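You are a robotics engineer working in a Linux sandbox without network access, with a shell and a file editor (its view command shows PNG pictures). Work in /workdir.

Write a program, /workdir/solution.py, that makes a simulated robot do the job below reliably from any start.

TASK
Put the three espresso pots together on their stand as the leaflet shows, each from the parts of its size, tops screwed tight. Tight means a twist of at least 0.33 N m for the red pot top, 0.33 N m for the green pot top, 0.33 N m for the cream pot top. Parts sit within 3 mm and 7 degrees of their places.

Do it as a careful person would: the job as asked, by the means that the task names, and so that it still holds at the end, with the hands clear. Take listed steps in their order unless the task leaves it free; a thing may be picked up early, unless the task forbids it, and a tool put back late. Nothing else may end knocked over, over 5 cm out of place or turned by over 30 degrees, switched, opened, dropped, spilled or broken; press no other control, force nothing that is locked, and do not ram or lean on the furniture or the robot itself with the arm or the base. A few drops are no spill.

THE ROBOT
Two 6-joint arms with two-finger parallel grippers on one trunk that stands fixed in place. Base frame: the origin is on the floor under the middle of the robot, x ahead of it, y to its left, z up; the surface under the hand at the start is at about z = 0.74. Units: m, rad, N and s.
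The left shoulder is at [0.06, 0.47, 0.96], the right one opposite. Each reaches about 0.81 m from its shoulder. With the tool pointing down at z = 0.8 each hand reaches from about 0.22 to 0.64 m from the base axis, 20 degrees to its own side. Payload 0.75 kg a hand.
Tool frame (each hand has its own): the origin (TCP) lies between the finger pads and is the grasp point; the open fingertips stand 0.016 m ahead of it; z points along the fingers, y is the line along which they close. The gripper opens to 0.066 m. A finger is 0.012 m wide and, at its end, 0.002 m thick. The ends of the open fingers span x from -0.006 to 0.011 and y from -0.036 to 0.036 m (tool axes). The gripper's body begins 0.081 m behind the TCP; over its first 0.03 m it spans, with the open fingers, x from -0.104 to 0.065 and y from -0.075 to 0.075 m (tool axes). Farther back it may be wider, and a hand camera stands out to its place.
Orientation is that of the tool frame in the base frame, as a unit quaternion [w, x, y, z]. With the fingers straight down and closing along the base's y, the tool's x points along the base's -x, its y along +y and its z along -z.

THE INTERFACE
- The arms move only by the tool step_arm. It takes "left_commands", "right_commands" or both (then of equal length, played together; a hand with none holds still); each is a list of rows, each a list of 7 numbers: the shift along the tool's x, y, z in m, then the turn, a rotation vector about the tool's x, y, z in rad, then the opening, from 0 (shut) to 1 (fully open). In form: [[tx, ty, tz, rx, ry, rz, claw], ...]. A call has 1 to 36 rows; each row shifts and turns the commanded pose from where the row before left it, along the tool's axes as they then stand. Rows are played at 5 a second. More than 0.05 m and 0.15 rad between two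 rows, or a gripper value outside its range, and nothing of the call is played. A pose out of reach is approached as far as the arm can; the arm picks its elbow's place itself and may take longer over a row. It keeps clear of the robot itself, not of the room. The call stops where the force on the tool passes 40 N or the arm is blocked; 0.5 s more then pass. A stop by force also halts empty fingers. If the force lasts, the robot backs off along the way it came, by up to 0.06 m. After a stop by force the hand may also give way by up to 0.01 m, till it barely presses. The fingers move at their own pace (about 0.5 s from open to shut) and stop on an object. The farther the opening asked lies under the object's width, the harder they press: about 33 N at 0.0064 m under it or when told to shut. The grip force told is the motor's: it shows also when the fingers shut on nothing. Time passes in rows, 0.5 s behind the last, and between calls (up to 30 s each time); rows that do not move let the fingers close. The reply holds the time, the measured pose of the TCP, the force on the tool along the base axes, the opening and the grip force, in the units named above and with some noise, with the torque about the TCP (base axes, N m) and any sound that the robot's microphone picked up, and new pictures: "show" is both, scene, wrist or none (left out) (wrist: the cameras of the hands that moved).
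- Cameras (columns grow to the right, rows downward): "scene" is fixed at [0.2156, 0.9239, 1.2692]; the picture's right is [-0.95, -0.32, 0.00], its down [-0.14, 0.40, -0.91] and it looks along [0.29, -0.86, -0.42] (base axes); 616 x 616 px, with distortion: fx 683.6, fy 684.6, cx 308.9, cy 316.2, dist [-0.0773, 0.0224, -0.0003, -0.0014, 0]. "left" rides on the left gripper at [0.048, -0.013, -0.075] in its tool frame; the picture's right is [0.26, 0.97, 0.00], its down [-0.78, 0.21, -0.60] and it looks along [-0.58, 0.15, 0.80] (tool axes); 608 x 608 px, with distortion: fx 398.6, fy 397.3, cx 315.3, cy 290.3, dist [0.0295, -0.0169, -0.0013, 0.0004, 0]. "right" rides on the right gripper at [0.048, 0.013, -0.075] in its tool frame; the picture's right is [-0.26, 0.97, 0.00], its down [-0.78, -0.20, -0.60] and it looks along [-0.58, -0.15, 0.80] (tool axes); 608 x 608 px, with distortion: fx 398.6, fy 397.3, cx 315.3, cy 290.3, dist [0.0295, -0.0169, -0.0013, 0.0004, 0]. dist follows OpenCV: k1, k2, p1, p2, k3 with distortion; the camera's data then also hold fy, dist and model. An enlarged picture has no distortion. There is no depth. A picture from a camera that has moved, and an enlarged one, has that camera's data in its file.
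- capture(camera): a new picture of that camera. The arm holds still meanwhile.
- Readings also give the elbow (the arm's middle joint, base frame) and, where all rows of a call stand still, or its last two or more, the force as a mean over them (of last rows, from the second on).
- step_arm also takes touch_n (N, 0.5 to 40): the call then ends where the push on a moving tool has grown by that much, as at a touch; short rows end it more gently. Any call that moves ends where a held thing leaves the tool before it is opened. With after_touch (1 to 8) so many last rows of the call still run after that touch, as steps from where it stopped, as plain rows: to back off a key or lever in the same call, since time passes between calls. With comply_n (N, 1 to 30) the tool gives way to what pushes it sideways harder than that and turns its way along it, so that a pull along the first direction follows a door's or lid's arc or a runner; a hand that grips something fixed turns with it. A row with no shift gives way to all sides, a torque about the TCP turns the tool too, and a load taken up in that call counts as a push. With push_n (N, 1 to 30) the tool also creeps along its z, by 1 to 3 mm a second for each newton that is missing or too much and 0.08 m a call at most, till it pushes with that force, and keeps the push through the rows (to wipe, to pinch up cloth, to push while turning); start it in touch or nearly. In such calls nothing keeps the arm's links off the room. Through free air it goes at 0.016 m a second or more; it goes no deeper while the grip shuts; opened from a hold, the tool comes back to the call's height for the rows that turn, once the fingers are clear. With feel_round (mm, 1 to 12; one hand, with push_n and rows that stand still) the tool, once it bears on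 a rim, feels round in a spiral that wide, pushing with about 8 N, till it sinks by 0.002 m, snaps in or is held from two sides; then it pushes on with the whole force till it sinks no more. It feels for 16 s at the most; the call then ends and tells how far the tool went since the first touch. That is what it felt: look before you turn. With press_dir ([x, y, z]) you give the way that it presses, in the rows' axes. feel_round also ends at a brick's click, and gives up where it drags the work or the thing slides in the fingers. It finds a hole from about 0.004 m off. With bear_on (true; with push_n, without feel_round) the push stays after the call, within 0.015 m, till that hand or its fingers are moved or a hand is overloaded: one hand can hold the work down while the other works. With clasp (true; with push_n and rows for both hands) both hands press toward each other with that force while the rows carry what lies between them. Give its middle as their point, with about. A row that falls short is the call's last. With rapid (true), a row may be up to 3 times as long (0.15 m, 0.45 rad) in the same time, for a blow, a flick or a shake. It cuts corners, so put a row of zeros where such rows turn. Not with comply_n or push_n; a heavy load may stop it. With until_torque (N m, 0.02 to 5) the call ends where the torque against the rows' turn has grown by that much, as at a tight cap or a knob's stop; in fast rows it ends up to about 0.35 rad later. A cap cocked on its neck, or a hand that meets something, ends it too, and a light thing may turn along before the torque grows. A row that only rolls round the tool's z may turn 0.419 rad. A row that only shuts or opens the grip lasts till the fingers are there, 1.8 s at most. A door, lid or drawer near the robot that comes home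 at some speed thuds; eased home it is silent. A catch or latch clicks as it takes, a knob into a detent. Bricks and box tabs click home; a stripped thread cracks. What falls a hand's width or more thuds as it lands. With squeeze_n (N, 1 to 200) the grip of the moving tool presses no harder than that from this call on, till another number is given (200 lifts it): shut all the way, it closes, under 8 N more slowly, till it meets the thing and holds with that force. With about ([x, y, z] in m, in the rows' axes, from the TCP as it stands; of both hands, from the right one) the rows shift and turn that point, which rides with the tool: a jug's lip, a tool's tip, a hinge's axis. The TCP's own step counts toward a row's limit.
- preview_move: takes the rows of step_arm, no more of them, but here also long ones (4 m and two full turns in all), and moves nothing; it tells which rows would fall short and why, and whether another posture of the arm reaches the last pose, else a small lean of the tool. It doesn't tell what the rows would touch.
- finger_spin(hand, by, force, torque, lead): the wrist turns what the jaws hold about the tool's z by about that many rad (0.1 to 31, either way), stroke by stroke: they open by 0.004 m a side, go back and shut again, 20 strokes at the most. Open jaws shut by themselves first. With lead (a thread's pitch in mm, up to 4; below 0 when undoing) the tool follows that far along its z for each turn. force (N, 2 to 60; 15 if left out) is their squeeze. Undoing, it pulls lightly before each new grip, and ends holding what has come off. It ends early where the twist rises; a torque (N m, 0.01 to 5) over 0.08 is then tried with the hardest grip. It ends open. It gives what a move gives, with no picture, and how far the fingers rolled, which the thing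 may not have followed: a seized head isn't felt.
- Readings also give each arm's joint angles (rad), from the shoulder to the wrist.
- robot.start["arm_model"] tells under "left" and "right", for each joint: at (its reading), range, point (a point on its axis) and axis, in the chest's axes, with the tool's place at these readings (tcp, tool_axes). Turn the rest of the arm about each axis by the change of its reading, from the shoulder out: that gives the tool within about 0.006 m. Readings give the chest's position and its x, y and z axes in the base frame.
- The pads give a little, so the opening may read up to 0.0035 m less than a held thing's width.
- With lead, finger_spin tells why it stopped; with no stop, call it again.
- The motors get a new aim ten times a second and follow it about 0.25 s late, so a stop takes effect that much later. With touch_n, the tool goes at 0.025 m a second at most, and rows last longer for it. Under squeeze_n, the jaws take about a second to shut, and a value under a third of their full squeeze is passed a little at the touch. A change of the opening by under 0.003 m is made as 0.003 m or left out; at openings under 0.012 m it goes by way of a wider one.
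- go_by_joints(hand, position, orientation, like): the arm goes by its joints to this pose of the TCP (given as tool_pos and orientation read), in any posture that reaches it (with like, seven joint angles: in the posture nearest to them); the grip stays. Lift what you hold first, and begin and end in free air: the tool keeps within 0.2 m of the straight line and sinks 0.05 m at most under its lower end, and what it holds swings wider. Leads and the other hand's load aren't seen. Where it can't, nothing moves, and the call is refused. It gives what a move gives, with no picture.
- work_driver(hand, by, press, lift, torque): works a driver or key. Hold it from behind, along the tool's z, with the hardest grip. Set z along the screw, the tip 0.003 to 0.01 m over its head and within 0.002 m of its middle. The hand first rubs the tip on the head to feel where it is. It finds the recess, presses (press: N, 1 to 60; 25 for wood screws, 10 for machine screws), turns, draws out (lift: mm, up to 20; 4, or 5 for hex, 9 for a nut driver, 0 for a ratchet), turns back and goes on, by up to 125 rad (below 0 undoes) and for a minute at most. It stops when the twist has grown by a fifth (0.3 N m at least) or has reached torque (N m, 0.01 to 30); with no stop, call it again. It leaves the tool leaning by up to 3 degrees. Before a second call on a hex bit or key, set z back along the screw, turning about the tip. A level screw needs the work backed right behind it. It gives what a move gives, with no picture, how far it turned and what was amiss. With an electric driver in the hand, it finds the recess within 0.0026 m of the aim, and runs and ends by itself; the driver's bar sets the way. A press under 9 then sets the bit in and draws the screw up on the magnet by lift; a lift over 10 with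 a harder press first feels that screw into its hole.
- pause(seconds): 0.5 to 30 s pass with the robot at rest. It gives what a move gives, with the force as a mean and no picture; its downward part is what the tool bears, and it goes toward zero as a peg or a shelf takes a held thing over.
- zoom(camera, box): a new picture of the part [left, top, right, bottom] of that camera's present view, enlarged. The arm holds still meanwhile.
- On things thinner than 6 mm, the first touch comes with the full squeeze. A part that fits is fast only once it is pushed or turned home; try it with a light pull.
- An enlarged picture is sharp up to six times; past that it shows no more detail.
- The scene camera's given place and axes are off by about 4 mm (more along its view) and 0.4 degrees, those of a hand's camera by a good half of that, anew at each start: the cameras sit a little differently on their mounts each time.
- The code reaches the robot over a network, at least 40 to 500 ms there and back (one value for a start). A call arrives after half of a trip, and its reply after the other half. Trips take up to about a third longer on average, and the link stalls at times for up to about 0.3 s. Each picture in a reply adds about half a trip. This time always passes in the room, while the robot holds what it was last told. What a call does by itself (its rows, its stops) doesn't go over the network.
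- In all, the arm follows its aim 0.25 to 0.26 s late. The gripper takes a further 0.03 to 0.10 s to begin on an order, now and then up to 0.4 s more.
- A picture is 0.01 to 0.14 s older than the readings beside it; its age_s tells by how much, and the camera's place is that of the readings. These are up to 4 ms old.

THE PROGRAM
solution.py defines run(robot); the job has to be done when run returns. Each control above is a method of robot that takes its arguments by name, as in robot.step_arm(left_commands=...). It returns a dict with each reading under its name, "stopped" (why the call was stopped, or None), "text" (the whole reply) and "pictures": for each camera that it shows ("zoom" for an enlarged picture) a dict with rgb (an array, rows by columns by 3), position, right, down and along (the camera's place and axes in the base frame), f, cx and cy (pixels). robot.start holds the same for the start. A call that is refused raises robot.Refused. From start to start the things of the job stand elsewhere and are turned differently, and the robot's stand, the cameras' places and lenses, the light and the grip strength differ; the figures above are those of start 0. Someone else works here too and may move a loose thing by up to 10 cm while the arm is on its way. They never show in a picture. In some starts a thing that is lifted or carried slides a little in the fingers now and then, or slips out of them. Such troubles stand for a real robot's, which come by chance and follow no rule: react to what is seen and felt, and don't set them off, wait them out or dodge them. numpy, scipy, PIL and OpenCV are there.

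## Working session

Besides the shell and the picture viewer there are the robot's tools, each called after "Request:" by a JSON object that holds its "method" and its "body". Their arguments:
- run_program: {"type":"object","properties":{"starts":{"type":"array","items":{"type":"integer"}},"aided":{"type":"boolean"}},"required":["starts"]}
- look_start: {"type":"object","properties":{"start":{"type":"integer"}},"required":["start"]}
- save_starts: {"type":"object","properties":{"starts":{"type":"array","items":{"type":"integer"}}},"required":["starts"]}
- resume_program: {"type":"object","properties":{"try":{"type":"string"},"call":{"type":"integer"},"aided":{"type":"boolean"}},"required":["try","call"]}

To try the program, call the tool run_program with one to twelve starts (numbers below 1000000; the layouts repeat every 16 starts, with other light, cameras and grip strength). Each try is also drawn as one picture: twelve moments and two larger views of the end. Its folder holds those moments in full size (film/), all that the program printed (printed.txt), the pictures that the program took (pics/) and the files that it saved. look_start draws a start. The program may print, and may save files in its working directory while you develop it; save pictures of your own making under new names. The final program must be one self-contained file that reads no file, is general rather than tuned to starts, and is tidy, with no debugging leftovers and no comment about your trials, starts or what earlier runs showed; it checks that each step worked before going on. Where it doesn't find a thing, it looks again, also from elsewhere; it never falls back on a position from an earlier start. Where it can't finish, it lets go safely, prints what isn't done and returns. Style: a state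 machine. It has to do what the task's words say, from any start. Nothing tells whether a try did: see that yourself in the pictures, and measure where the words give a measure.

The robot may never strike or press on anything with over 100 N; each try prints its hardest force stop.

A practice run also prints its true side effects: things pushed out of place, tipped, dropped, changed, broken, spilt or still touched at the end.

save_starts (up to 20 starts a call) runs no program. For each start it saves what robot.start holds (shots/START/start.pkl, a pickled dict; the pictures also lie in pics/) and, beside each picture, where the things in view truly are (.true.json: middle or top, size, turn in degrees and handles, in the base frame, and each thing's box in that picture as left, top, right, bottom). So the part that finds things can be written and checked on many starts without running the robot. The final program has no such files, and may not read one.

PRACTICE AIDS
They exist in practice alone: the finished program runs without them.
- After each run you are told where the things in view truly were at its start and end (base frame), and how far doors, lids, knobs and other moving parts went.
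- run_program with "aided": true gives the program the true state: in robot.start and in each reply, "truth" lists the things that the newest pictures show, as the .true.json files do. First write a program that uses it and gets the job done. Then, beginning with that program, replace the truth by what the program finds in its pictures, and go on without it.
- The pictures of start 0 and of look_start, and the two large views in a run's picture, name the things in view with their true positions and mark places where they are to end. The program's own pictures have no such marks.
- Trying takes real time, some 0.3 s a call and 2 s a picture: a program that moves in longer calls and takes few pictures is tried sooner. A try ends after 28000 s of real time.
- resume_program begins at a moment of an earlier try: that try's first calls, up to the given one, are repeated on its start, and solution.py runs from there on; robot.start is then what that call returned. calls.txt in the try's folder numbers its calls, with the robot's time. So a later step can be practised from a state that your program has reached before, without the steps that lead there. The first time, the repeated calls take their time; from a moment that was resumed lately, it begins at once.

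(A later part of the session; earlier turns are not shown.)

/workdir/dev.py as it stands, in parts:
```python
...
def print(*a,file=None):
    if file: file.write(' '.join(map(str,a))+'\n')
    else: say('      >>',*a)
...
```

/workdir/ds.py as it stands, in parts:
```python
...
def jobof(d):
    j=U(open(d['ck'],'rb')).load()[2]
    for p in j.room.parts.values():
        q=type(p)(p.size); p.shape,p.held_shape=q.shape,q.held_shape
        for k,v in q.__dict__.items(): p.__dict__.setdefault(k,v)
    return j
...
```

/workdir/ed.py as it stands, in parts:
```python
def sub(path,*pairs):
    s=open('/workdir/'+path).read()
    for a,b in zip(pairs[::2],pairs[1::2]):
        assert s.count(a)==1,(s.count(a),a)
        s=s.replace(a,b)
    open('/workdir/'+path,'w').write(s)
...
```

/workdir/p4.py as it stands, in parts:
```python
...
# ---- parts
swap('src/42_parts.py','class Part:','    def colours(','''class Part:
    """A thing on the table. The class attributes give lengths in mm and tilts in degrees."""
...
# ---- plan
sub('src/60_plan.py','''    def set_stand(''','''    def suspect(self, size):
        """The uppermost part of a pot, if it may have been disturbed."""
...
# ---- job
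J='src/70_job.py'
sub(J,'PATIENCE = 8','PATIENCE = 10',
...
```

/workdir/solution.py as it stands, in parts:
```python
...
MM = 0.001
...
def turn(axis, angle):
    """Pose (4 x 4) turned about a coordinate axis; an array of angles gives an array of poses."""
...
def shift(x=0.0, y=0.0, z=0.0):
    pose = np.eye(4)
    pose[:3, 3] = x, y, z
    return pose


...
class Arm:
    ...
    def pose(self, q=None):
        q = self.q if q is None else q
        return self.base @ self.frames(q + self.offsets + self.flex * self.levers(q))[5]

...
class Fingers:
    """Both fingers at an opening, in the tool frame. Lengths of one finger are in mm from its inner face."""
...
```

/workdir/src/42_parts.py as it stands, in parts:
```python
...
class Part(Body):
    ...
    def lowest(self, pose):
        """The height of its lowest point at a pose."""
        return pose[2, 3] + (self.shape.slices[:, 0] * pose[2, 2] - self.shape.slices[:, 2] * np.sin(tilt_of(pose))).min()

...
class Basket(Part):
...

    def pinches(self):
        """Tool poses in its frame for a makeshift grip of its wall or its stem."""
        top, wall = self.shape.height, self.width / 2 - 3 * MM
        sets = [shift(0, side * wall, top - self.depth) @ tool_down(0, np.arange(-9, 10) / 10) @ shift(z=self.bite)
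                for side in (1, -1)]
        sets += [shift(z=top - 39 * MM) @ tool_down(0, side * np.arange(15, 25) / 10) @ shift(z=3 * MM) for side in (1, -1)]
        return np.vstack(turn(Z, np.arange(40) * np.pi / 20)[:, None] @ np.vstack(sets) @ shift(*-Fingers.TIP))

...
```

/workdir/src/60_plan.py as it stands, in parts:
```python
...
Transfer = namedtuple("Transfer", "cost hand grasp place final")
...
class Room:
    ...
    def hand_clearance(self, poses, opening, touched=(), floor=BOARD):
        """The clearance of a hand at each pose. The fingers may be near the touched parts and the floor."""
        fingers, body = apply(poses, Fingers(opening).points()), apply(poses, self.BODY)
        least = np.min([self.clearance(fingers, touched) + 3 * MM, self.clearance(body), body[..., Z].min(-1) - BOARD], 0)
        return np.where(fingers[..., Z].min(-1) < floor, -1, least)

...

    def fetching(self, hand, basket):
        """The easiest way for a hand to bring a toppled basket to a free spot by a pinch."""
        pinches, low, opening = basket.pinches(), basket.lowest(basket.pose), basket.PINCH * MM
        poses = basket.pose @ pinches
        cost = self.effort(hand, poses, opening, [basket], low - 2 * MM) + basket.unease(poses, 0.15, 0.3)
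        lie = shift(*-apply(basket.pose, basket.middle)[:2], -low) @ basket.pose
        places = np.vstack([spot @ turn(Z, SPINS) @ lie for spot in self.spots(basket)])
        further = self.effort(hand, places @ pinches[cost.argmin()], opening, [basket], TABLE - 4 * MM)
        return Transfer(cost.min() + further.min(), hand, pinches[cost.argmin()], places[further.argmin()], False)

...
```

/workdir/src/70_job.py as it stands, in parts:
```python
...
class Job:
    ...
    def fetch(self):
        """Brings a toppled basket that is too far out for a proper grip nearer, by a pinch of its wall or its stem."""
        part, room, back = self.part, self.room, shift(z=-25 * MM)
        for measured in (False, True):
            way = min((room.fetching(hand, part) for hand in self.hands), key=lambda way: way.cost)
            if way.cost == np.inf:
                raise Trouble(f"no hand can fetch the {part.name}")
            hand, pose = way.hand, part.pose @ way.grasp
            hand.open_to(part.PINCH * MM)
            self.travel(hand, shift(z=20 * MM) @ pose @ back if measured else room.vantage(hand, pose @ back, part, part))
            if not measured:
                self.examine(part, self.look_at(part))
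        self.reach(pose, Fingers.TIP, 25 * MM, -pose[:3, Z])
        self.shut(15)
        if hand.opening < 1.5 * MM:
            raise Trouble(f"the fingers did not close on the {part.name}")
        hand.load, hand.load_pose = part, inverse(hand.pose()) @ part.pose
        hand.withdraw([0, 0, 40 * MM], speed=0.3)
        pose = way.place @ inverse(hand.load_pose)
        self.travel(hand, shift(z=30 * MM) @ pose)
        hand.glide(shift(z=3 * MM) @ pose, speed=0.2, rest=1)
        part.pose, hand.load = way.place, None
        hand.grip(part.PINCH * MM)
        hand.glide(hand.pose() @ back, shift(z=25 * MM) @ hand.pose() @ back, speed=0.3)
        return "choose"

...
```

```bash
cd /workdir; cp -r src src_c18; python3 - <<'E'
from ed import *
sub('src/42_parts.py','''    def pinches(self):
        """Tool poses in its frame for a makeshift grip of its wall or its stem."""''','''    def pinches(self, slant):
        """Tool poses in its frame for a makeshift grip of its wall or its stem, askew by a slant."""''')
sub('src/42_parts.py','''@ np.vstack(sets) @ shift(*-Fingers.TIP))''','''@ np.vstack(sets) @ turn(X, slant) @ shift(*-Fingers.TIP))''')
sub('src/60_plan.py','''    def fetching(self, hand, basket):''','''    def fetching(self, hand, basket, slant):''')
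sub('src/60_plan.py','''basket.pinches(), basket''','''basket.pinches(slant), basket''')
sub('src/60_plan.py','''        return Transfer(cost.min() + further.min(), hand, pinches''','''        return Transfer(cost.min() + further.min() + 6 * abs(slant), hand, pinches''')
sub('src/70_job.py','''            way = min((room.fetching(hand, part) for hand in self.hands), key=lambda way: way.cost)''','''            ways = [room.fetching(hand, part, slant) for hand in self.hands for slant in (0, 0.35, -0.35)]
            way = min(ways, key=lambda way: way.cost)''')
E
./build.sh; cat > k14.py <<'E'
from ds import *
for ck in ('runs/057_start105/ck0244_fetch.pkl','runs/057_start105/ck0306_fetch.pkl'):
  j=jobof(dict(ck=ck)); room=j.room; h=j.hands[1]; p=room.parts[Basket,1]; low=p.lowest(p.pose)
  for sl in (0,0.35,-0.35):
    w=room.fetching(h,p,sl); P=p.pose@w.grasp
    print(sl,round(w.cost,1),room.hand_clearance(np.array([P,P@shift(z=-25*MM)]),23*MM,[p],low-2*MM).round(4))
E
python3 k14.py; ./build.sh dev.py dry.py; timeout 500 python3 mock.py 041_start0 77 | tail -5; tail -5 /tmp/mock/dev.txt; ./build.sh; awk '{ if (length($0)>135) print FILENAME": "FNR": "length($0) }' solution.py; wc solution.py
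```

```text
0 11.6 [-0.001  0.001]
0.35 5.7 [0.004 0.006]
-0.35 5.1 [0.006 0.017]
0 20.4 [-0.004 -0.005]
0.35 4.7 [0.006 0.013]
-0.35 6.6 [0.006 0.016]
      settled 885 886 True [-0.1, 0.1, -3.3]
      sink 886 889 [-0.2, -0.0, -0.9] q [ 0.77  0.67  1.19 -0.12  0.66  0.26]
891   verify
      offset [0.0, 0.0, 0.0] choose True True TRUE [-70.0, -741.0, -73.0] tilt 0 yaw -91.0 (-816)
893   finish
solution.py: 1230: 136
solution.py: 1564: 145
solution.py: 1886: 136
  2359  16209 127278 solution.py
```

```bash
cd /workdir; cat src/10_base.py; grep -n "print\|open(\|pickle\|truth" solution.py
```

```text
import contextlib
import itertools
from collections import namedtuple

import cv2
import numpy as np
from scipy import fft, special
from scipy.spatial.transform import Rotation

MM = 0.001
DEG = np.pi / 180
X, Y, Z = 0, 1, 2
TABLE = 0.74
BOARD = TABLE + 8 * MM


class Trouble(Exception):
    """A step did not have the outcome that it should have."""


# ---------------------------------------------------------------- geometry

def turn(axis, angle):
    """Pose (4 x 4) turned about a coordinate axis; an array of angles gives an array of poses."""
    angle = np.asarray(angle, float)
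    pose = np.zeros(angle.shape + (4, 4)) + np.eye(4)
    i, j = (axis + 1) % 3, (axis + 2) % 3
    pose[..., i, i] = pose[..., j, j] = np.cos(angle)
    pose[..., j, i] = np.sin(angle)
    pose[..., i, j] = -np.sin(angle)
    return pose


def shift(x=0.0, y=0.0, z=0.0):
    pose = np.eye(4)
    pose[:3, 3] = x, y, z
    return pose


def nudged(pose, step):
    """The pose shifted by step[:3] and turned about its own origin by step[3:], in the outer axes."""
    result = pose.copy()
    result[:3, 3] += step[:3]
    result[:3, :3] = cv2.Rodrigues(np.array(step[3:6], float))[0] @ pose[:3, :3]
    return result


def between(first, second):
    """The step that nudges the first pose into the second."""
    twist = Rotation.from_matrix(second[:3, :3] @ first[:3, :3].T).as_rotvec()
    return np.r_[second[:3, 3] - first[:3, 3], twist]


def inverse(pose):
    return np.linalg.inv(pose)


def apply(pose, points):
    return np.asarray(points) @ np.swapaxes(pose[..., :3, :3], -1, -2) + (
        pose[..., None, :3, 3] if pose.ndim > 2 else pose[:3, 3])


def length(vectors):
    return np.linalg.norm(vectors, axis=-1)


def unit(vectors):
    return vectors / (length(vectors)[..., None] + 1e-12)


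def wrapped(angle, period=2 * np.pi):
    return (angle + period / 2) % period - period / 2


def tilt_of(pose):
    return np.arccos(np.clip(pose[2, 2], -1, 1))


def lying(pose):
    return tilt_of(pose) > 45 * DEG


def yaw_of(pose):
    return np.arctan2(pose[1, 0] - pose[0, 1], pose[0, 0] + pose[1, 1])


def tool_down(heading, lean=0.0):
    """Tool pose with the fingers down, leant toward the heading and closing across it."""
    return turn(Z, heading) @ turn(Y, np.pi - lean)
1753:        print(setback)
2312:        print(f"The {top.name} has gone down by {depth / MM:.1f} mm, and a twist of {twist:.2f} N m was felt.")
2350:                print(f"Not done: the {part.name} is not {'tight' if part.placed else 'in its place'}.")
```

```bash
cd /workdir; cat src/30_vision.py src/40_shapes.py
```

```text
# ---------------------------------------------------------------- pictures and edge fitting

FINE = np.array([2.5, 1.5, 1, 0.6, 0.5]) * MM


class View:
    """A picture with its camera's pose, and the part of it that the fingers cover."""

    def __init__(self, picture, pose):
        self.rgb, self.pose = picture["rgb"], pose
        self.focal = np.array([picture["f"], picture.get("fy", picture["f"])])
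        self.centre = np.array([picture["cx"], picture["cy"]])
        self.distortion = np.array(picture.get("dist", np.zeros(5)), float)
        self.size = np.array(self.rgb.shape[1::-1])
        self.image, self.blurs = cv2.GaussianBlur(self.rgb.astype(np.uint16) * 256, (0, 0), 0.8), {}
        self.covered, self.balance = np.zeros(self.rgb.shape[:2], np.uint8), np.ones(3)

    @property
    def eye(self):
        return self.pose[:3, 3]

    def project(self, points):
        local = (np.asarray(points) - self.eye) @ self.pose[:3, :3]
        depth = np.maximum(local[..., 2], 5 * MM)
        x, y = local[..., 0] / depth, local[..., 1] / depth
        k1, k2, p1, p2, k3 = self.distortion
        r2 = np.minimum(x * x + y * y, 2.0)
        gain = 1 + r2 * (k1 + r2 * (k2 + r2 * k3))
        return np.stack([x * gain + 2 * p1 * x * y + p2 * (r2 + 2 * x * x),
                         y * gain + p1 * (r2 + 2 * y * y) + 2 * p2 * x * y], -1) * self.focal + self.centre

    def scale(self, point):
        """Pixels per metre at a point."""
        return self.focal[0] / max((point - self.eye) @ self.pose[:3, 2], 0.02)

    def blurred(self, width):
        level = max(0, round(np.log2(width)))
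        if level not in self.blurs:
            self.blurs[level] = cv2.GaussianBlur(self.rgb, (0, 0), 0.6 * 2 ** level)
        return self.blurs[level]

    def cover(self, hulls):
        for hull in hulls:
            corners = np.clip(self.project(hull), -20000, 20000).astype(np.int32)
            cv2.fillConvexPoly(self.covered, cv2.convexHull(corners), 1)

    def shows(self, pixels):
        inside = np.all((pixels > 3) & (pixels < self.size - 4), axis=-1)
        index = np.clip(pixels, 0, self.size - 1).astype(int)
        return inside & (self.covered[index[..., 1], index[..., 0]] == 0)

    def sample(self, pixels, image=None):
        grid = np.asarray(pixels, np.float32)
        grid = grid if grid.ndim == 3 else grid[None]
        image, depth = (self.image, 256) if image is None else (image, 1)
        values = cv2.remap(image, grid[..., 0], grid[..., 1], cv2.INTER_LINEAR, borderMode=cv2.BORDER_REPLICATE) / np.float32(depth)
        return values if np.ndim(pixels) == 3 else values[0]

    def find_edges(self, pixels, normals, signed, reach):
        """Offset along each normal to the likeliest edge within reach, and its strength."""
        steps = np.arange(-reach - 1.5, reach + 1.51, 0.5)
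        line = pixels[:, None] + normals[:, None] * steps[:, None]
        side = normals[:, None, ::-1] * [1.5, -1.5]
        profile = sum(self.sample(line + k * side) for k in (-1, 0, 1)) / 3
        change = profile[:, 2:] - profile[:, :-2]
        slope = np.where(signed[:, None], change.mean(2), length(change) / np.sqrt(3))
        middle, steps = slope[:, 1:-1], steps[2:-2]
        peak = (middle >= slope[:, :-2]) & (middle > slope[:, 2:]) & (middle > 1.0)
        merit = np.where(peak, np.abs(middle) ** 0.7 * np.exp(-0.5 * (1.3 * steps / reach) ** 2), 0)
        row, best = np.arange(len(pixels)), merit.argmax(1)
        a, b, c = (slope[row, best + k] for k in range(3))
        return steps[best] + 0.25 * (a - c) / np.minimum(a - 2 * b + c, -1e-6), np.where(merit.max(1) > 0, b, 0)


def hidden(points, eye, hiders):
    found = np.zeros(len(points), bool)
    for hider in hiders:
        back = inverse(hider.pose)
        found |= hider.shape.hides(apply(back, points), apply(back, eye), 1 * MM)
    return found


class Outline:
    """The edges of a shape that one view should show, as points with normals in the picture.

    A shape lists an edge point as nine numbers: its place, its tangent, and the direction
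    of the brighter side (zero if that may be either).
    """

    def __init__(self, shape, pose, view, hiders=()):
        edges = shape.edges(apply(inverse(pose), view.eye))
        points = apply(pose, edges[:, :3])
        keep = view.shows(view.project(points))
        keep[keep] = ~hidden(points[keep], view.eye, hiders)
        self.view, self.local = view, edges[keep, :3]
        self.pixels = view.project(points[keep])
        along, bright = (view.project(apply(pose, self.local + 1e-4 * edges[keep, k:k + 3])) - self.pixels
                         for k in (3, 6))
        self.normals = unit(along)[:, ::-1] * [1, -1]
        self.normals[(bright * self.normals).sum(1) < 0] *= -1
        self.signed = edges[keep, 6:].any(1)
        self.offsets, self.strengths = np.zeros((2, len(self.local)))

    def search(self, reach):
        if len(self.local):
            self.offsets, self.strengths = self.view.find_edges(self.pixels, self.normals, self.signed, reach)
        return self

    def misses(self, pose):
        """Distances in pixels from the edges found to the shape at this pose."""
        return ((self.view.project(apply(pose, self.local)) - self.pixels) * self.normals).sum(1) - self.offsets


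def slid(shape, pose, views, reach, hiders=(), axes=np.eye(3)):
    """The pose slid along the first two axes to where the views show the shape's edges best, and that merit."""
    step = max(0.5 * MM, reach / 16, 1 / max(view.scale(pose[:3, 3]) for view in views))
    grid = np.array(list(itertools.product(np.arange(-reach, reach + step / 2, step), repeat=2)))
    merit, count = np.zeros(len(grid)), 10
    for view in views:
        outline = Outline(shape, pose, view, hiders)
        if len(outline.local):
            points, width = apply(pose, outline.local), max(1.0, step * view.scale(pose[:3, 3]))
            slope = np.stack([view.project(points + MM * axes[:, k]) - outline.pixels for k in (X, Y)], 1) / MM
            pixels, across = outline.pixels[:, None] + grid @ slope, outline.normals[:, None] * width
            change = view.sample(pixels + across, view.blurred(width)) - view.sample(pixels - across, view.blurred(width))
            strength = np.where(outline.signed[:, None], change.mean(2), 0.8 * length(change) / np.sqrt(3))
            merit += np.tanh(strength / 25).sum(0)
            count += len(points)
    best = np.argmax(merit * (1 - 0.1 * (length(grid) / reach) ** 2))
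    return shift(*(axes[:, :2] @ grid[best])) @ pose, merit[best] / count


class Fit:
    """Pose of a shape that best matches the edges in some views, held near a prior by its spread.

    The spread gives standard deviations of a step (shift, turn) in the given axes.
    """

    def __init__(self, shape, prior, spread, views, reaches, hiders=(), start=None, axes=np.eye(3)):
        self.pose = prior if start is None else start
        stiffness = np.kron(np.eye(2), axes.T) / np.array(spread)[:, None]
        for reach in reaches:
            pixels = [max(1.5, reach * view.scale(self.pose[:3, 3])) for view in views]
            self.outlines = [Outline(shape, self.pose, v, hiders).search(p) for v, p in zip(views, pixels)]
            counts = [len(outline.local) for outline in self.outlines]
            soft = np.repeat(np.maximum(np.array(pixels) / 5, 0.5), counts)
            strengths = np.concatenate([outline.strengths for outline in self.outlines])
            trust = np.clip(strengths / 8, 0, 1) * 0.1 / soft ** 2
            slope = np.stack([self.misses(nudged(self.pose, step)) for step in np.eye(6) * 1e-6], 1)
            slope = (slope - self.misses(self.pose)[:, None]) / 1e-6
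            for width in (4, 2, 1, 1):
                misses = self.misses(self.pose)
                weights = trust / (1 + (misses / soft / width) ** 2) ** 1.5
                self.information = slope.T @ (slope * weights[:, None])
                pull = slope.T @ (weights * misses) + stiffness.T @ stiffness @ between(prior, self.pose)
                self.pose = nudged(self.pose, -np.linalg.solve(self.information + stiffness.T @ stiffness, pull))
        self.count = len(strengths)
        hits = np.clip(strengths / 5, 0, 1) * np.exp(-0.5 * (self.misses(self.pose) / (1.6 * soft)) ** 2)
        self.support = hits.sum() / (self.count + 10)

    def misses(self, pose):
        return np.concatenate([outline.misses(pose) for outline in self.outlines])


def surest(fits):
    return max(fits, key=lambda fit: fit.support)


def line_edge(start, end, bright=(0, 0, 0), count=20):
    start, end = np.array(start, float), np.array(end, float)
    shares = (np.arange(count)[:, None] + 0.5) / count
    return np.hstack([start + shares * (end - start), np.tile([*unit(end - start), *bright], (count, 1))])


def ring_edge(radius, height, outward=0, upward=0, sides=0, count=60):
    """A level circle or polygon; the brighter side lies so far outward and upward of it."""
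    angle = (np.arange(count) + 0.5) * 2 * np.pi / count
    facing = angle - wrapped(angle - np.pi / sides, 2 * np.pi / sides) if sides else angle
    radius = radius * np.cos(np.pi / sides) / np.cos(angle - facing) if sides else radius
    cos, sin, one = np.cos(facing), np.sin(facing), np.ones(count)
    return np.stack([radius * np.cos(angle), radius * np.sin(angle), height * one, -sin, cos, 0 * one,
                     outward * cos, outward * sin, upward * one], 1)


# ---------------------------------------------------------------- shapes

class Fingers:
    """Both fingers at an opening, in the tool frame. Lengths of one finger are in mm from its inner face."""

    TIP, COLOUR = np.array([3.0, 0, 16]) * MM, np.array([1.07, 1, 0.89])
    BLADE = [(-1.8, 0, 16), (7.8, 0, 16), (7.8, 2.2, 16), (-1.8, 2.2, 16),
             (-19, 4.7, -32), (-19, 23, -32), (22, 4.7, -32), (18, 23, -32)]
    KNUCKLE = [(x, y, z) for y in (6.5, 27) for x, z in ((-19, -32), (16, -32), (24, -42), (28, -54), (20, -70), (-27, -58))]

    def __init__(self, opening):
        self.opening = opening

    def both(self, points):
        points = np.array(points) * MM + [0, self.opening / 2, 0]
        return points, points * [1, -1, 1]

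    def hulls(self, margin=0.7 * MM):
        return [hull + margin * np.sign(hull - hull.mean(0)) for hull in self.both(self.BLADE) + self.both(self.KNUCKLE)]

    def ends(self):
        return np.vstack(self.both(np.linspace(self.BLADE[0:4:3], self.BLADE[1:3], 3).reshape(-1, 3)))

    def points(self):
        blade = np.linspace(self.BLADE[:4], np.array(self.BLADE)[[4, 6, 7, 5]], 5).reshape(-1, 3)
        return np.vstack(self.both(np.vstack([blade, self.KNUCKLE])))

    def edges(self, eye):
        corners = self.both([(4.7, 0, 16), (-0.7, 0, 16), (-2.6, 0.2, 13.7), (-18.3, 4.56, -30),
                             (8.42, 2.95, 14), (13.25, 13.42, -10)])
        return np.vstack([edge for side, c in zip((1, -1), corners) for edge in (
            line_edge(c[0], c[1], (0, -side, 1), 10), line_edge(c[2], c[3], (-1, -side, 0), 30),
            line_edge(c[4], c[5], (0, side, 1), 30))])


class Body:
    """A shape at a pose."""

    def __init__(self, shape, pose):
        self.shape, self.pose = shape, pose

    def genuine(self, pose, view, hiders):
        """Whether what has its outline at this pose also has its surface."""
        return True


class Ring:
    """A ring seat of the stand; the origin lies on the deck in its middle."""

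    TOP, WALL, BEVEL = 6 * MM, 4.5 * MM, 0.75 * MM
    faceted = 0, 0

    def __init__(self, size):
        self.radius, self.height = (37.6 + 4 * size) * MM, 0.0

    def edges(self, eye):
        found = []
        for radius, facing in ((self.radius, 1), (self.radius - self.WALL, -1)):
            for height, upward in ((self.TOP - self.BEVEL, 1), (self.BEVEL, -1)):
                ring = ring_edge(radius, height, upward=upward)
                found.append(ring[facing * (unit(ring[:, :2]) * unit(eye - ring[:, :3])[:, :2]).sum(1) > 0.15])
        return np.vstack(found)


class Stand:
    """The board with its three ring seats; the origin lies under its middle."""

    HALF, DECK = np.array([125, 108.5]) * MM, 12 * MM
    RINGS = [Ring(size) for size in range(3)]
    SEATS = np.array([(-72.0, -55.25, 12), (68.27, -53.25, 12), (0.17, 55.13, 12)]) * MM
    SPOTS = np.array([(-88, 70, 12), (88, 70, 12), (-3, -78, 12)]) * MM

    def edges(self, eye):
        found = [ring.edges(eye - seat) + np.r_[seat, np.zeros(6)] for ring, seat in zip(self.RINGS, self.SEATS)]
        corners = np.array([(1, 1), (-1, 1), (-1, -1), (1, -1)]) * (self.HALF - 0.6 * MM)
        for a, b in zip(corners, np.roll(corners, -1, 0)):
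            outward = unit(a + b)
            if outward @ (eye[:2] - a) < 0:
                found.append(line_edge([*a, self.DECK], [*b, self.DECK], [*outward, 0], 40))
        return np.vstack(found)


class Leaflet:
    """The leaning card; the origin lies under the middle of its lower edge."""

    FACE = shift(z=4 * MM) @ turn(Y, 30 * DEG)
    HALF_WIDTH, HEIGHT = 211 * MM, 300 * MM
    CORNERS = apply(FACE, np.array([(0, 1, 1), (0, 1, 0), (0, -1, 0), (0, -1, 1)]) * [0, HALF_WIDTH, HEIGHT])

    def edges(self, eye):
        return np.vstack([line_edge(a, b, count=40) for a, b in zip(self.CORNERS, self.CORNERS[1:])])


class Lathe:
    """A part that is round or ten-sided about its z axis, with the origin under its middle.

    All is given in mm. slices: (height, inner radius, outer radius) from bottom to top;
    faceted: the heights between which it is ten-sided; rims: (radius, height, outward, upward)
    as for ring_edge; flanks: (radius, height, radius, height, outward) of walls seen in outline;
    ribs: (radius, height, radius, height) of the edges between the ten sides.
    """

    def __init__(self, slices, rims, flanks=(), faceted=(0, 0), ribs=()):
        self.slices, self.faceted = np.array(slices) * MM, np.array(faceted) * MM
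        self.rims, self.flanks = rims, flanks
        self.height, self.radius = self.slices[-1, 0], self.slices[:, 2].max()
        self.levels = np.unique(np.r_[self.slices[:, 0], np.arange(0, self.height, 4 * MM)])
        corners = turn(Z, np.arange(10) * np.pi / 5)[:, :3, :3] * MM
        self.rings = np.vstack(
            [ring_edge(r * MM, z * MM, outward, upward, 10 * self.is_faceted(z * MM), 60 if r > 10 else 24 if r > 6 else 16)
             for r, z, outward, upward in rims]
            + [line_edge(corner @ [r0, 0, z0], corner @ [r1, 0, z1], count=7) for r0, z0, r1, z1 in ribs for corner in corners])

    def is_faceted(self, height):
        return (height > self.faceted[0]) & (height < self.faceted[1])

    def walls(self, heights):
        return (np.interp(heights, self.slices[:, 0], self.slices[:, k]) for k in (1, 2))

    def depths(self, points):
        """How far under its top those points lie that are in line with its wall."""
        radius, (inner, outer) = length(points[..., :2]), self.walls(points[..., Z])
        return np.where((radius > inner - MM) & (radius < outer + MM), self.height - points[..., Z], -1)

    def hides(self, points, eye, margin):
        """Which points have this part between them and the eye."""
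        rays = eye - points
        share = (self.levels - points[:, 2:]) / (rays[:, 2:] + 1e-9)
        passed, z = (share < 1) & (share * np.abs(rays[:, 2:]) > 0.3 * MM), self.levels
        if abs(eye[Z] - self.height / 2) < length(eye[:2]):
            abreast = -(points * rays)[:, :2].sum(1, keepdims=True) / (rays[:, :2] ** 2).sum(1, keepdims=True)
            more = abreast + np.linspace(-1, 1, 7) * self.radius / length(rays)[:, None]
            heights = points[:, 2:] + more * rays[:, 2:]
            passed = np.hstack([passed, (more * length(rays)[:, None] > 3 * MM) & (heights > 0) & (heights < self.height)])
            share, z = np.hstack([share, more]), np.hstack([np.broadcast_to(z, share.shape), heights])
        x, y = (points[:, k:k + 1] + share * rays[:, k:k + 1] for k in (X, Y))
        facet = np.cos(wrapped(np.arctan2(y, x) - np.pi / 10, np.pi / 5)) / np.cos(np.pi / 10)
        radius = np.hypot(x, y) * np.where(self.is_faceted(z), facet, 1)
        inner, outer = self.walls(z)
        outside, within = passed & (radius > outer + margin), passed & (radius < inner - margin)
        starts_outside = np.hypot(points[:, 0], points[:, 1]) > np.mean([*self.walls(points[:, 2])], 0) + margin
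        starts_outside &= points[:, 2] < self.height - 4 * MM
        return (passed & ~outside & ~within).any(1) | ((outside.any(1) | starts_outside) & within.any(1))

    def edges(self, eye):
        found = [self.rings]
        bearing, distance = np.arctan2(eye[1], eye[0]), np.hypot(eye[0], eye[1])
        for r0, z0, r1, z1, outward in self.flanks:
            cosine = (r0 * MM + (eye[2] - z0 * MM) * (r1 - r0) / (z1 - z0)) / (distance + 1e-9)
            for angle in bearing + np.arccos(cosine) * np.array([1, -1]) if abs(cosine) < 1 else ():
                out = np.array([np.cos(angle), np.sin(angle), 0])
                found.append(line_edge((r0 * out + [0, 0, z0]) * MM, (r1 * out + [0, 0, z1]) * MM, outward * out, 10))
        found = np.vstack(found)
        return found[~self.hides(found[:, :3], eye, 0)]
```

```bash
cd /workdir; sed -n 1,140p src/42_parts.py; echo .......; sed -n 212,340p src/42_parts.py
```

```text
# ---------------------------------------------------------------- the parts

SIZES = ("small", "medium", "large")
SPINS = np.arange(20) * np.pi / 10

# Colours, as the ranges of log(red / green) and log(blue / green).
METAL = (-0.04, 0.09), (-0.13, 0.05)
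RED = (0.6, 5.0), (-0.8, 0.5)
GREEN = (-1.5, -0.25), (-0.6, -0.15)
CREAM = (-0.01, 0.24), (-0.43, -0.03)
BROWN = (0.22, 0.45), (-0.7, -0.38)


class Part(Body):
    """A thing on the table. The class attributes give lengths in mm and tilts in degrees."""

    LIFTS = 0, 4, 8, 12                 # heights over the table at which it may stand
    TOPPLED = ()                        # tilts at which it may lie
    COLOURS, PATCH = (METAL,) * 3, (0.4, 0.7)  # its colours by size, taken at these shares of its first rim
    LEAST, CLEAR = 0.4, 0.65            # the support from which a fit counts as a find, and as beyond doubt
    PITCHES = np.arange(-16, 22) / 20   # leans of the fingers at which it may be taken, in rad
    AWKWARD = 1.0                       # the cost of such a lean
    SQUEEZE, HOLD = 10, 0               # the grip in N, and a firmer one once the fingers are on it
    SLACK = 3.5                         # how much wider than planned the grip may come out
    PLAY = 0.002, 0.0005, 0.002, 0.01, 0.15, 0.05  # the spread of its pose in the fingers, in m and rad
    TIPS = -7, 0, 7                     # tilts toward one finger that it may have there
    TIPPY = False                       # whether it may fall over when it is set down
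    RESTS_ON, SPINS = None, SPINS       # what takes it, and its turns there
    ENTRY = 8                           # the height over its place at which it is still free
    SAG = 30                            # how far it may sink under that height while it is lined up
    AIMS = 0, 0, 0                      # how much nearer to the camera it is aimed at each try to lower it there
    INSERT = False                      # whether it goes where the fingers cannot follow, and is let go over that
    OFF_CENTRE = 4.5                    # how far from its place it may seem to be
    HOOKS = ()                          # tilts at which it may be wedged in the mouth of what takes it

    level = 0.0                         # the height of its place over the top of what takes it
    nose = 0.0                          # the height of the part of it that has to find the way in
    bite = 0.0                          # how far behind the fingertips it is gripped
    tight = True

    def __init__(self, size):
        self.size, self.name = size, f"{SIZES[size]} {type(self).__name__.lower()}"
        super().__init__(self.form(4 * size, 8 * size), None)
        self.held_shape, self.middle = self.shape, np.array([0, 0, self.shape.height * 0.7])
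        self.placed, self.suspect, self.lost_at = False, False, None
        self.setbacks, self.failures = 0, []

    def colours(self, pose, view):
        """Pixels of its own colour in a view. On its side, what does not face upward may mirror the table."""
        if lying(pose):
            heights = np.linspace(0.15, 0.8, 16) * self.shape.height
            facing = unit((unit(view.eye - pose[:3, 3]) + [0, 0, 1]) @ pose[:3, :2])
            patch = np.c_[np.outer([*self.shape.walls(heights)][1], facing), heights]
        else:
            radius, height = np.array(self.shape.rims[0][:2]) * MM
            patch = np.vstack([ring_edge(radius * share, height, count=16)[:, :3] for share in self.PATCH])
        pixels = view.project(apply(pose, patch))
        return list(np.minimum(view.sample(pixels)[view.shows(pixels)] * view.balance, 255 * view.balance.min()))

    def likeness(self, colours):
        """How well some pixels agree with its colour, from 0 to 1."""
        if not colours:
            return 0.0
        red, green, blue = np.median(colours, 0) + 1
        hue, (low, high) = np.log([red / green, blue / green]), np.transpose(self.COLOURS[self.size])
        return np.exp(-0.5 * (length(hue - np.clip(hue, low, high)) / 0.08) ** 2)

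    def grain(self, pose, height, view, hiders):
        """The steps in brightness between neighbouring points that the view shows of a level face in its first rim."""
        face = apply(pose, np.vstack([ring_edge(self.shape.rims[0][0] * MM * share, height, count=48)[:, :3]
                                      for share in np.linspace(0.1, 0.85, 14)]))
        pixels = view.project(face)
        clear = (view.shows(pixels) & ~hidden(face, view.eye, hiders)).reshape(14, 48)
        brightness = np.log(view.sample(pixels).mean(1) + 10).reshape(14, 48)
        return np.abs(np.diff(brightness, axis=0))[clear[1:] & clear[:-1]]

    def oriented(self, pose, views):
        """The pose turned to agree with the views; most parts look the same all round."""
        return pose

    def unease(self, poses, distance, angle):
        """How much each tool pose is like those at which something has gone wrong with it."""
        return sum(np.exp(-(length((poses - failure)[:, :3, 3]) / distance) ** 2
                          - ((poses - failure)[:, :3, :3] ** 2).sum((1, 2)) / 2 / angle ** 2)
                   for failure in self.failures) + np.zeros(len(poses))

    def points(self):
        return np.vstack([ring_edge(radius, height, count=8)[:, :3] for height, _, radius in self.shape.slices])

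    def levelled(self, pose):
        """The pose made upright about its first rim, if it nearly is."""
        rim = shift(z=self.shape.rims[0][1] * MM)
        return shift(*(pose @ rim)[:3, 3]) @ turn(Z, yaw_of(pose)) @ inverse(rim) if tilt_of(pose) < 4 * DEG else pose

    def sits(self, place, lenient):
        """Whether it is in its place, as nearly as the cameras can tell."""
        miss, spin = (self.pose - place)[:3, 3] / MM, wrapped(yaw_of(self.pose) - yaw_of(place), np.pi / 5)
        tilt, twisted = tilt_of(self.pose) / DEG, len(self.SPINS) < len(SPINS) and abs(spin) > 6 * DEG
        down = miss[Z] < 3.2 and tilt < 4.5 if lenient else miss[Z] < 2 and tilt < 2.7
        upright = miss[Z] < 3.8 and tilt < min(1.4 + 0.5 * self.setbacks, 2.7)
        level = down and miss[Z] > -3.5 if self.INSERT else down or upright
        return length(miss[:2]) < self.OFF_CENTRE + 0.5 * lenient and level and not twisted

    def nearly_sits(self, place):
        """Whether a nudge from the side may bring it home."""
        miss = (self.pose - place)[:3, 3] / MM
        return self.INSERT and length(miss[:2]) < 13 and miss[Z] < 8 and tilt_of(self.pose) < 7 * DEG

    def hooked(self, pose, place):
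        """Whether a pose has it wedged askew in the mouth of what takes it."""
        miss, tilt = (self.rim(pose) - self.rim(place)) / MM, tilt_of(pose) / DEG
        return any(abs(tilt - hook) < 8 for hook in self.HOOKS) and length(miss[:2]) < 12 and 2 < miss[Z] < 18

    def over(self):
        """The height over a grasp at which the fingertips are clear of it."""
        return self.shape.radius + 10 * MM if lying(self.pose) else self.depth + self.bite + 7 * MM

    def hover(self):
        """The height over its place at which it is clear of what takes it."""
        return max(self.ENTRY * MM, -self.level) + 6 * MM

    def lowest(self, pose):
        """The height of its lowest point at a pose."""
        return pose[2, 3] + (self.shape.slices[:, 0] * pose[2, 2] - self.shape.slices[:, 2] * np.sin(tilt_of(pose))).min()

    def distance(self, points):
        """How far points are from the cylinder round it."""
        local = apply(inverse(self.pose), points)
        return np.maximum(np.hypot(local[..., X], local[..., Y]) - self.shape.radius,
                          np.abs(local[..., Z] - self.shape.height / 2) - self.shape.height / 2)

    def restings(self):
        """Its poses when it has toppled onto the origin."""
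        poses = [turn(Y, tilt * DEG) @ turn(Z, np.pi / 10) for tilt in self.TOPPLED]
        return [shift(*-apply(pose, self.middle)[:2], -self.lowest(pose)) @ pose for pose in poses]

    def slants(self):
        """Its poses at all the slants that it may have after a fall, with its middle at the origin."""
.......


class Gasket(Part):
    LIFTS, LEAST, PATCH, SLACK, OFF_CENTRE, TIPS = (0, 8, 15), 0.45, (0.91,), 1.5, 3, range(-30, 31, 10)
    ENTRY, SAG, INSERT, RESTS_ON, level = 5.5, 2.6, True, Basket, -3 * MM
    PLAY = 0.003, 0.001, 0.003, 0.1, 0.1, 0.1

    def __init__(self, size):
        """In the fingers it may be brighter or darker than what is behind it."""
        super().__init__(size)
        outer, inner = (rim[0] for rim in self.shape.rims)
        self.held_shape = Lathe([(0.7, inner, outer), (3.2, inner, outer)],
                                [(radius, z, 0, 0) for z in (3.2, 0.75) for radius in (outer, inner)])

    def form(self, wider, taller):
        outer = 22.5 + wider
        self.width, self.depth = 4.5 * MM, 2.7 * MM
        return Lathe([(0, outer - 4.5, outer), (3.5, outer - 4.5, outer)], [(outer, 3.3, -1, 0), (outer - 4.5, 3.3, 1, 0)])

    def grasps(self, pitch):
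        """It is taken by its wall, so that it stays round."""
        wall = self.shape.radius - self.width / 2
        tool = shift(6.5 * MM * np.sin(pitch), 0, (1.5 + 1.9 * abs(np.sin(pitch))) * MM) @ tool_down(0, pitch)
        return [turn(Z, SPINS) @ tool @ shift(y=side * wall) @ shift(*-Fingers.TIP) for side in (1, -1)]


class Disc(Part):
    LIFTS, LEAST, SQUEEZE, OFF_CENTRE = (0, 8, 15), 0.55, 8, 3
    ENTRY, INSERT, RESTS_ON, level = 3.7, True, Basket, -2.4 * MM

    def form(self, wider, taller):
        outer = 22.5 + wider
        self.width, self.depth, self.bite = 2 * outer * MM, 0.5 * MM, 2.7 * MM
        return Lathe([(0, 0, outer - 7.5), (2.9, 0, outer - 7.5), (3, 0, outer), (4, 0, outer)], [(outer - 0.45, 4, 0, 0)])

    def genuine(self, pose, view, hiders):
        """A bare gasket has much the same outline, but no plain face within it."""
        grain = self.grain(pose, self.shape.height, view, hiders)
        return len(grain) > 0 and np.percentile(grain, 85) < 0.07


class Top(Part):
    """Its frame is turned so that the handle is at the middle of the last side."""

    TOPPLED, COLOURS, SQUEEZE, ENTRY, SLACK = (86,), (RED, GREEN, CREAM), 200, 13, 6
    RESTS_ON, PITCHES, AWKWARD, HANDLE = Boiler, np.arange(-8, 9) / 10, 2.0, -np.pi / 10
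    PLAY = 0.002, 0.002, 0.002, 0.05, 0.05, 0.05

    def form(self, wider, taller):
        rim, waist, collar, top = 31.05 + wider, 24.5 + wider, 26.6 + wider, 63 + taller
        self.width, self.depth, self.slope = 2.6 * MM, 14 * MM, np.arctan2(rim - waist, top - 18)
        self.level, self.span, self.tight = -3.5 * MM, (2 * rim - 26) * MM, False
        self.turned, self.twists, self.push, self.drift = 0.0, [], 14, 0.0
        return Lathe([(0, 0, collar), (16, 0, collar), (17.9, 0, waist), (18, waist - 2.55, waist), (top, rim - 2.55, rim)],
                     [(rim, top, 0, 0), (rim - 2.55, top, 1, 0), (collar, 0.5, 0, 0), (waist + 0.05, 18.4, 0, 0)],
                     faceted=(17.5, top + 1), ribs=[(waist + 0.1, 18.5, rim + 0.05, top)])

    def grasps(self, pitch):
        """It is too wide for the gripper, and is taken by a side that has neither handle nor spout."""
        wall = (self.shape.radius - self.width / 2) * np.cos(np.pi / 10) - self.depth * np.tan(self.slope)
        sides = turn(Z, self.HANDLE + np.array([1, 2, 3, 4, 6, 7, 8, 9]) * np.pi / 5)
        return [sides @ shift(wall, 0, self.shape.height - self.depth) @ turn(Y, self.slope) @ turn(Z, way * np.pi / 2)
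                @ shift(x=8 * MM * np.sin(pitch)) @ tool_down(0, pitch) @ shift(*-Fingers.TIP) for way in (1, -1)]

    def oriented(self, pose, views):
        """The pose turned by whole sides, so that the handle is where the views show a dark grey stripe."""
        poses, score = pose @ turn(Z, SPINS[::2]), np.r_[0.1, np.zeros(9)]
        stripes = [(self.shape.radius + out * MM, side * MM, self.shape.height - 7 * MM)
                   for side in (-10, 0, 10) for out in (8, 12, 16, 20)]
        for view in views:
            pixels = view.project(apply(poses @ turn(Z, self.HANDLE), stripes))
            left, middle, right = np.log(view.sample(pixels) + 8).reshape(10, 3, 4, 3).swapaxes(0, 1)
            darker = np.clip(np.minimum(left.max(-1), right.max(-1)) - middle.max(-1), -0.1, 0.6)
            score += ((darker * (np.ptp(middle, axis=-1) < 0.35) - 0.1) * view.shows(pixels)[:, 4:8]).mean(1)
        return poses[score.argmax()]

    def distance(self, points):
        handle = apply(self.pose @ turn(Z, self.HANDLE), [self.shape.radius + 12 * MM, 0, self.shape.height - 15 * MM])
        return np.minimum(super().distance(points), length(points - handle) - 20 * MM)

    def rises(self):
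        """By how much the twist of each stroke lay over that of the first, free-running ones."""
        return np.array(self.twists) - (np.median(self.twists[:5]) if self.twists else 0)

    def hub(self, lean):
        """The point of the tool that stays in the middle of the rim while the spread fingers turn the top.

        Fingers that lean far stay back a little, to keep their tips off the far wall.
        """
        back = max(0, lean - 0.5) * (18 - 4 * self.size)
        return np.array([2 + 12 * lean - back * np.cos(lean), 0, back * np.sin(lean)]) * MM

    def spread(self, way, shares):
        """The tool poses at these shares (from 1 to -1) of a stroke."""
        rim = shift(*apply(self.pose, [0, 0, self.shape.height]))
        return rim @ tool_down(way.heading + way.half * np.asarray(shares), way.lean) @ shift(*-self.hub(way.lean))


class Lid(Part):
    LIFTS, LEAST, PATCH, COLOURS, SQUEEZE = (0, 4, 8), 0.45, (0.55, 0.8), (RED, GREEN, CREAM), 20
    RESTS_ON, level, SPINS, ENTRY = Top, -6 * MM, SPINS[::2], 9

    def form(self, wider, taller):
        rim = 31 + wider
        self.width, self.depth, self.bite = 15 * MM, 4 * MM, 7 * MM
        return Lathe([(0, 0, rim - 4.5), (5.9, 0, rim - 4.5), (6, 0, rim), (8.1, 0, rim), (16.6, 0, 6.5), (16.7, 0, 4.4),
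                      (31.5, 0, 7.5), (33, 0, 6)],
                     [(rim, 8.1, 0, 0), (7.55, 31.5, 0, 0), (4.6, 16.8, 0, 0)], [(4.65, 17.5, 7.55, 31.5, 1)], faceted=(5.95, 15))


class Cup(Part):
    """A holder on the tray: no part of a pot, but in the way."""

    LIFTS, LEAST, COLOURS = (8,), 0.5, (BROWN,) * 3

    def form(self, wider, taller):
        outer, top = 19.2 + wider, 27 + taller
        return Lathe([(0, outer - 4, outer), (top, outer - 4, outer)],
                     [(outer - 4, top, 1, 0), (outer, top, 0, 0), (outer, 0.3, 0, 0)], [(outer, 0, outer, top, 0)])


STEPS = Boiler, Basket, Gasket, Disc, Top, Lid
```

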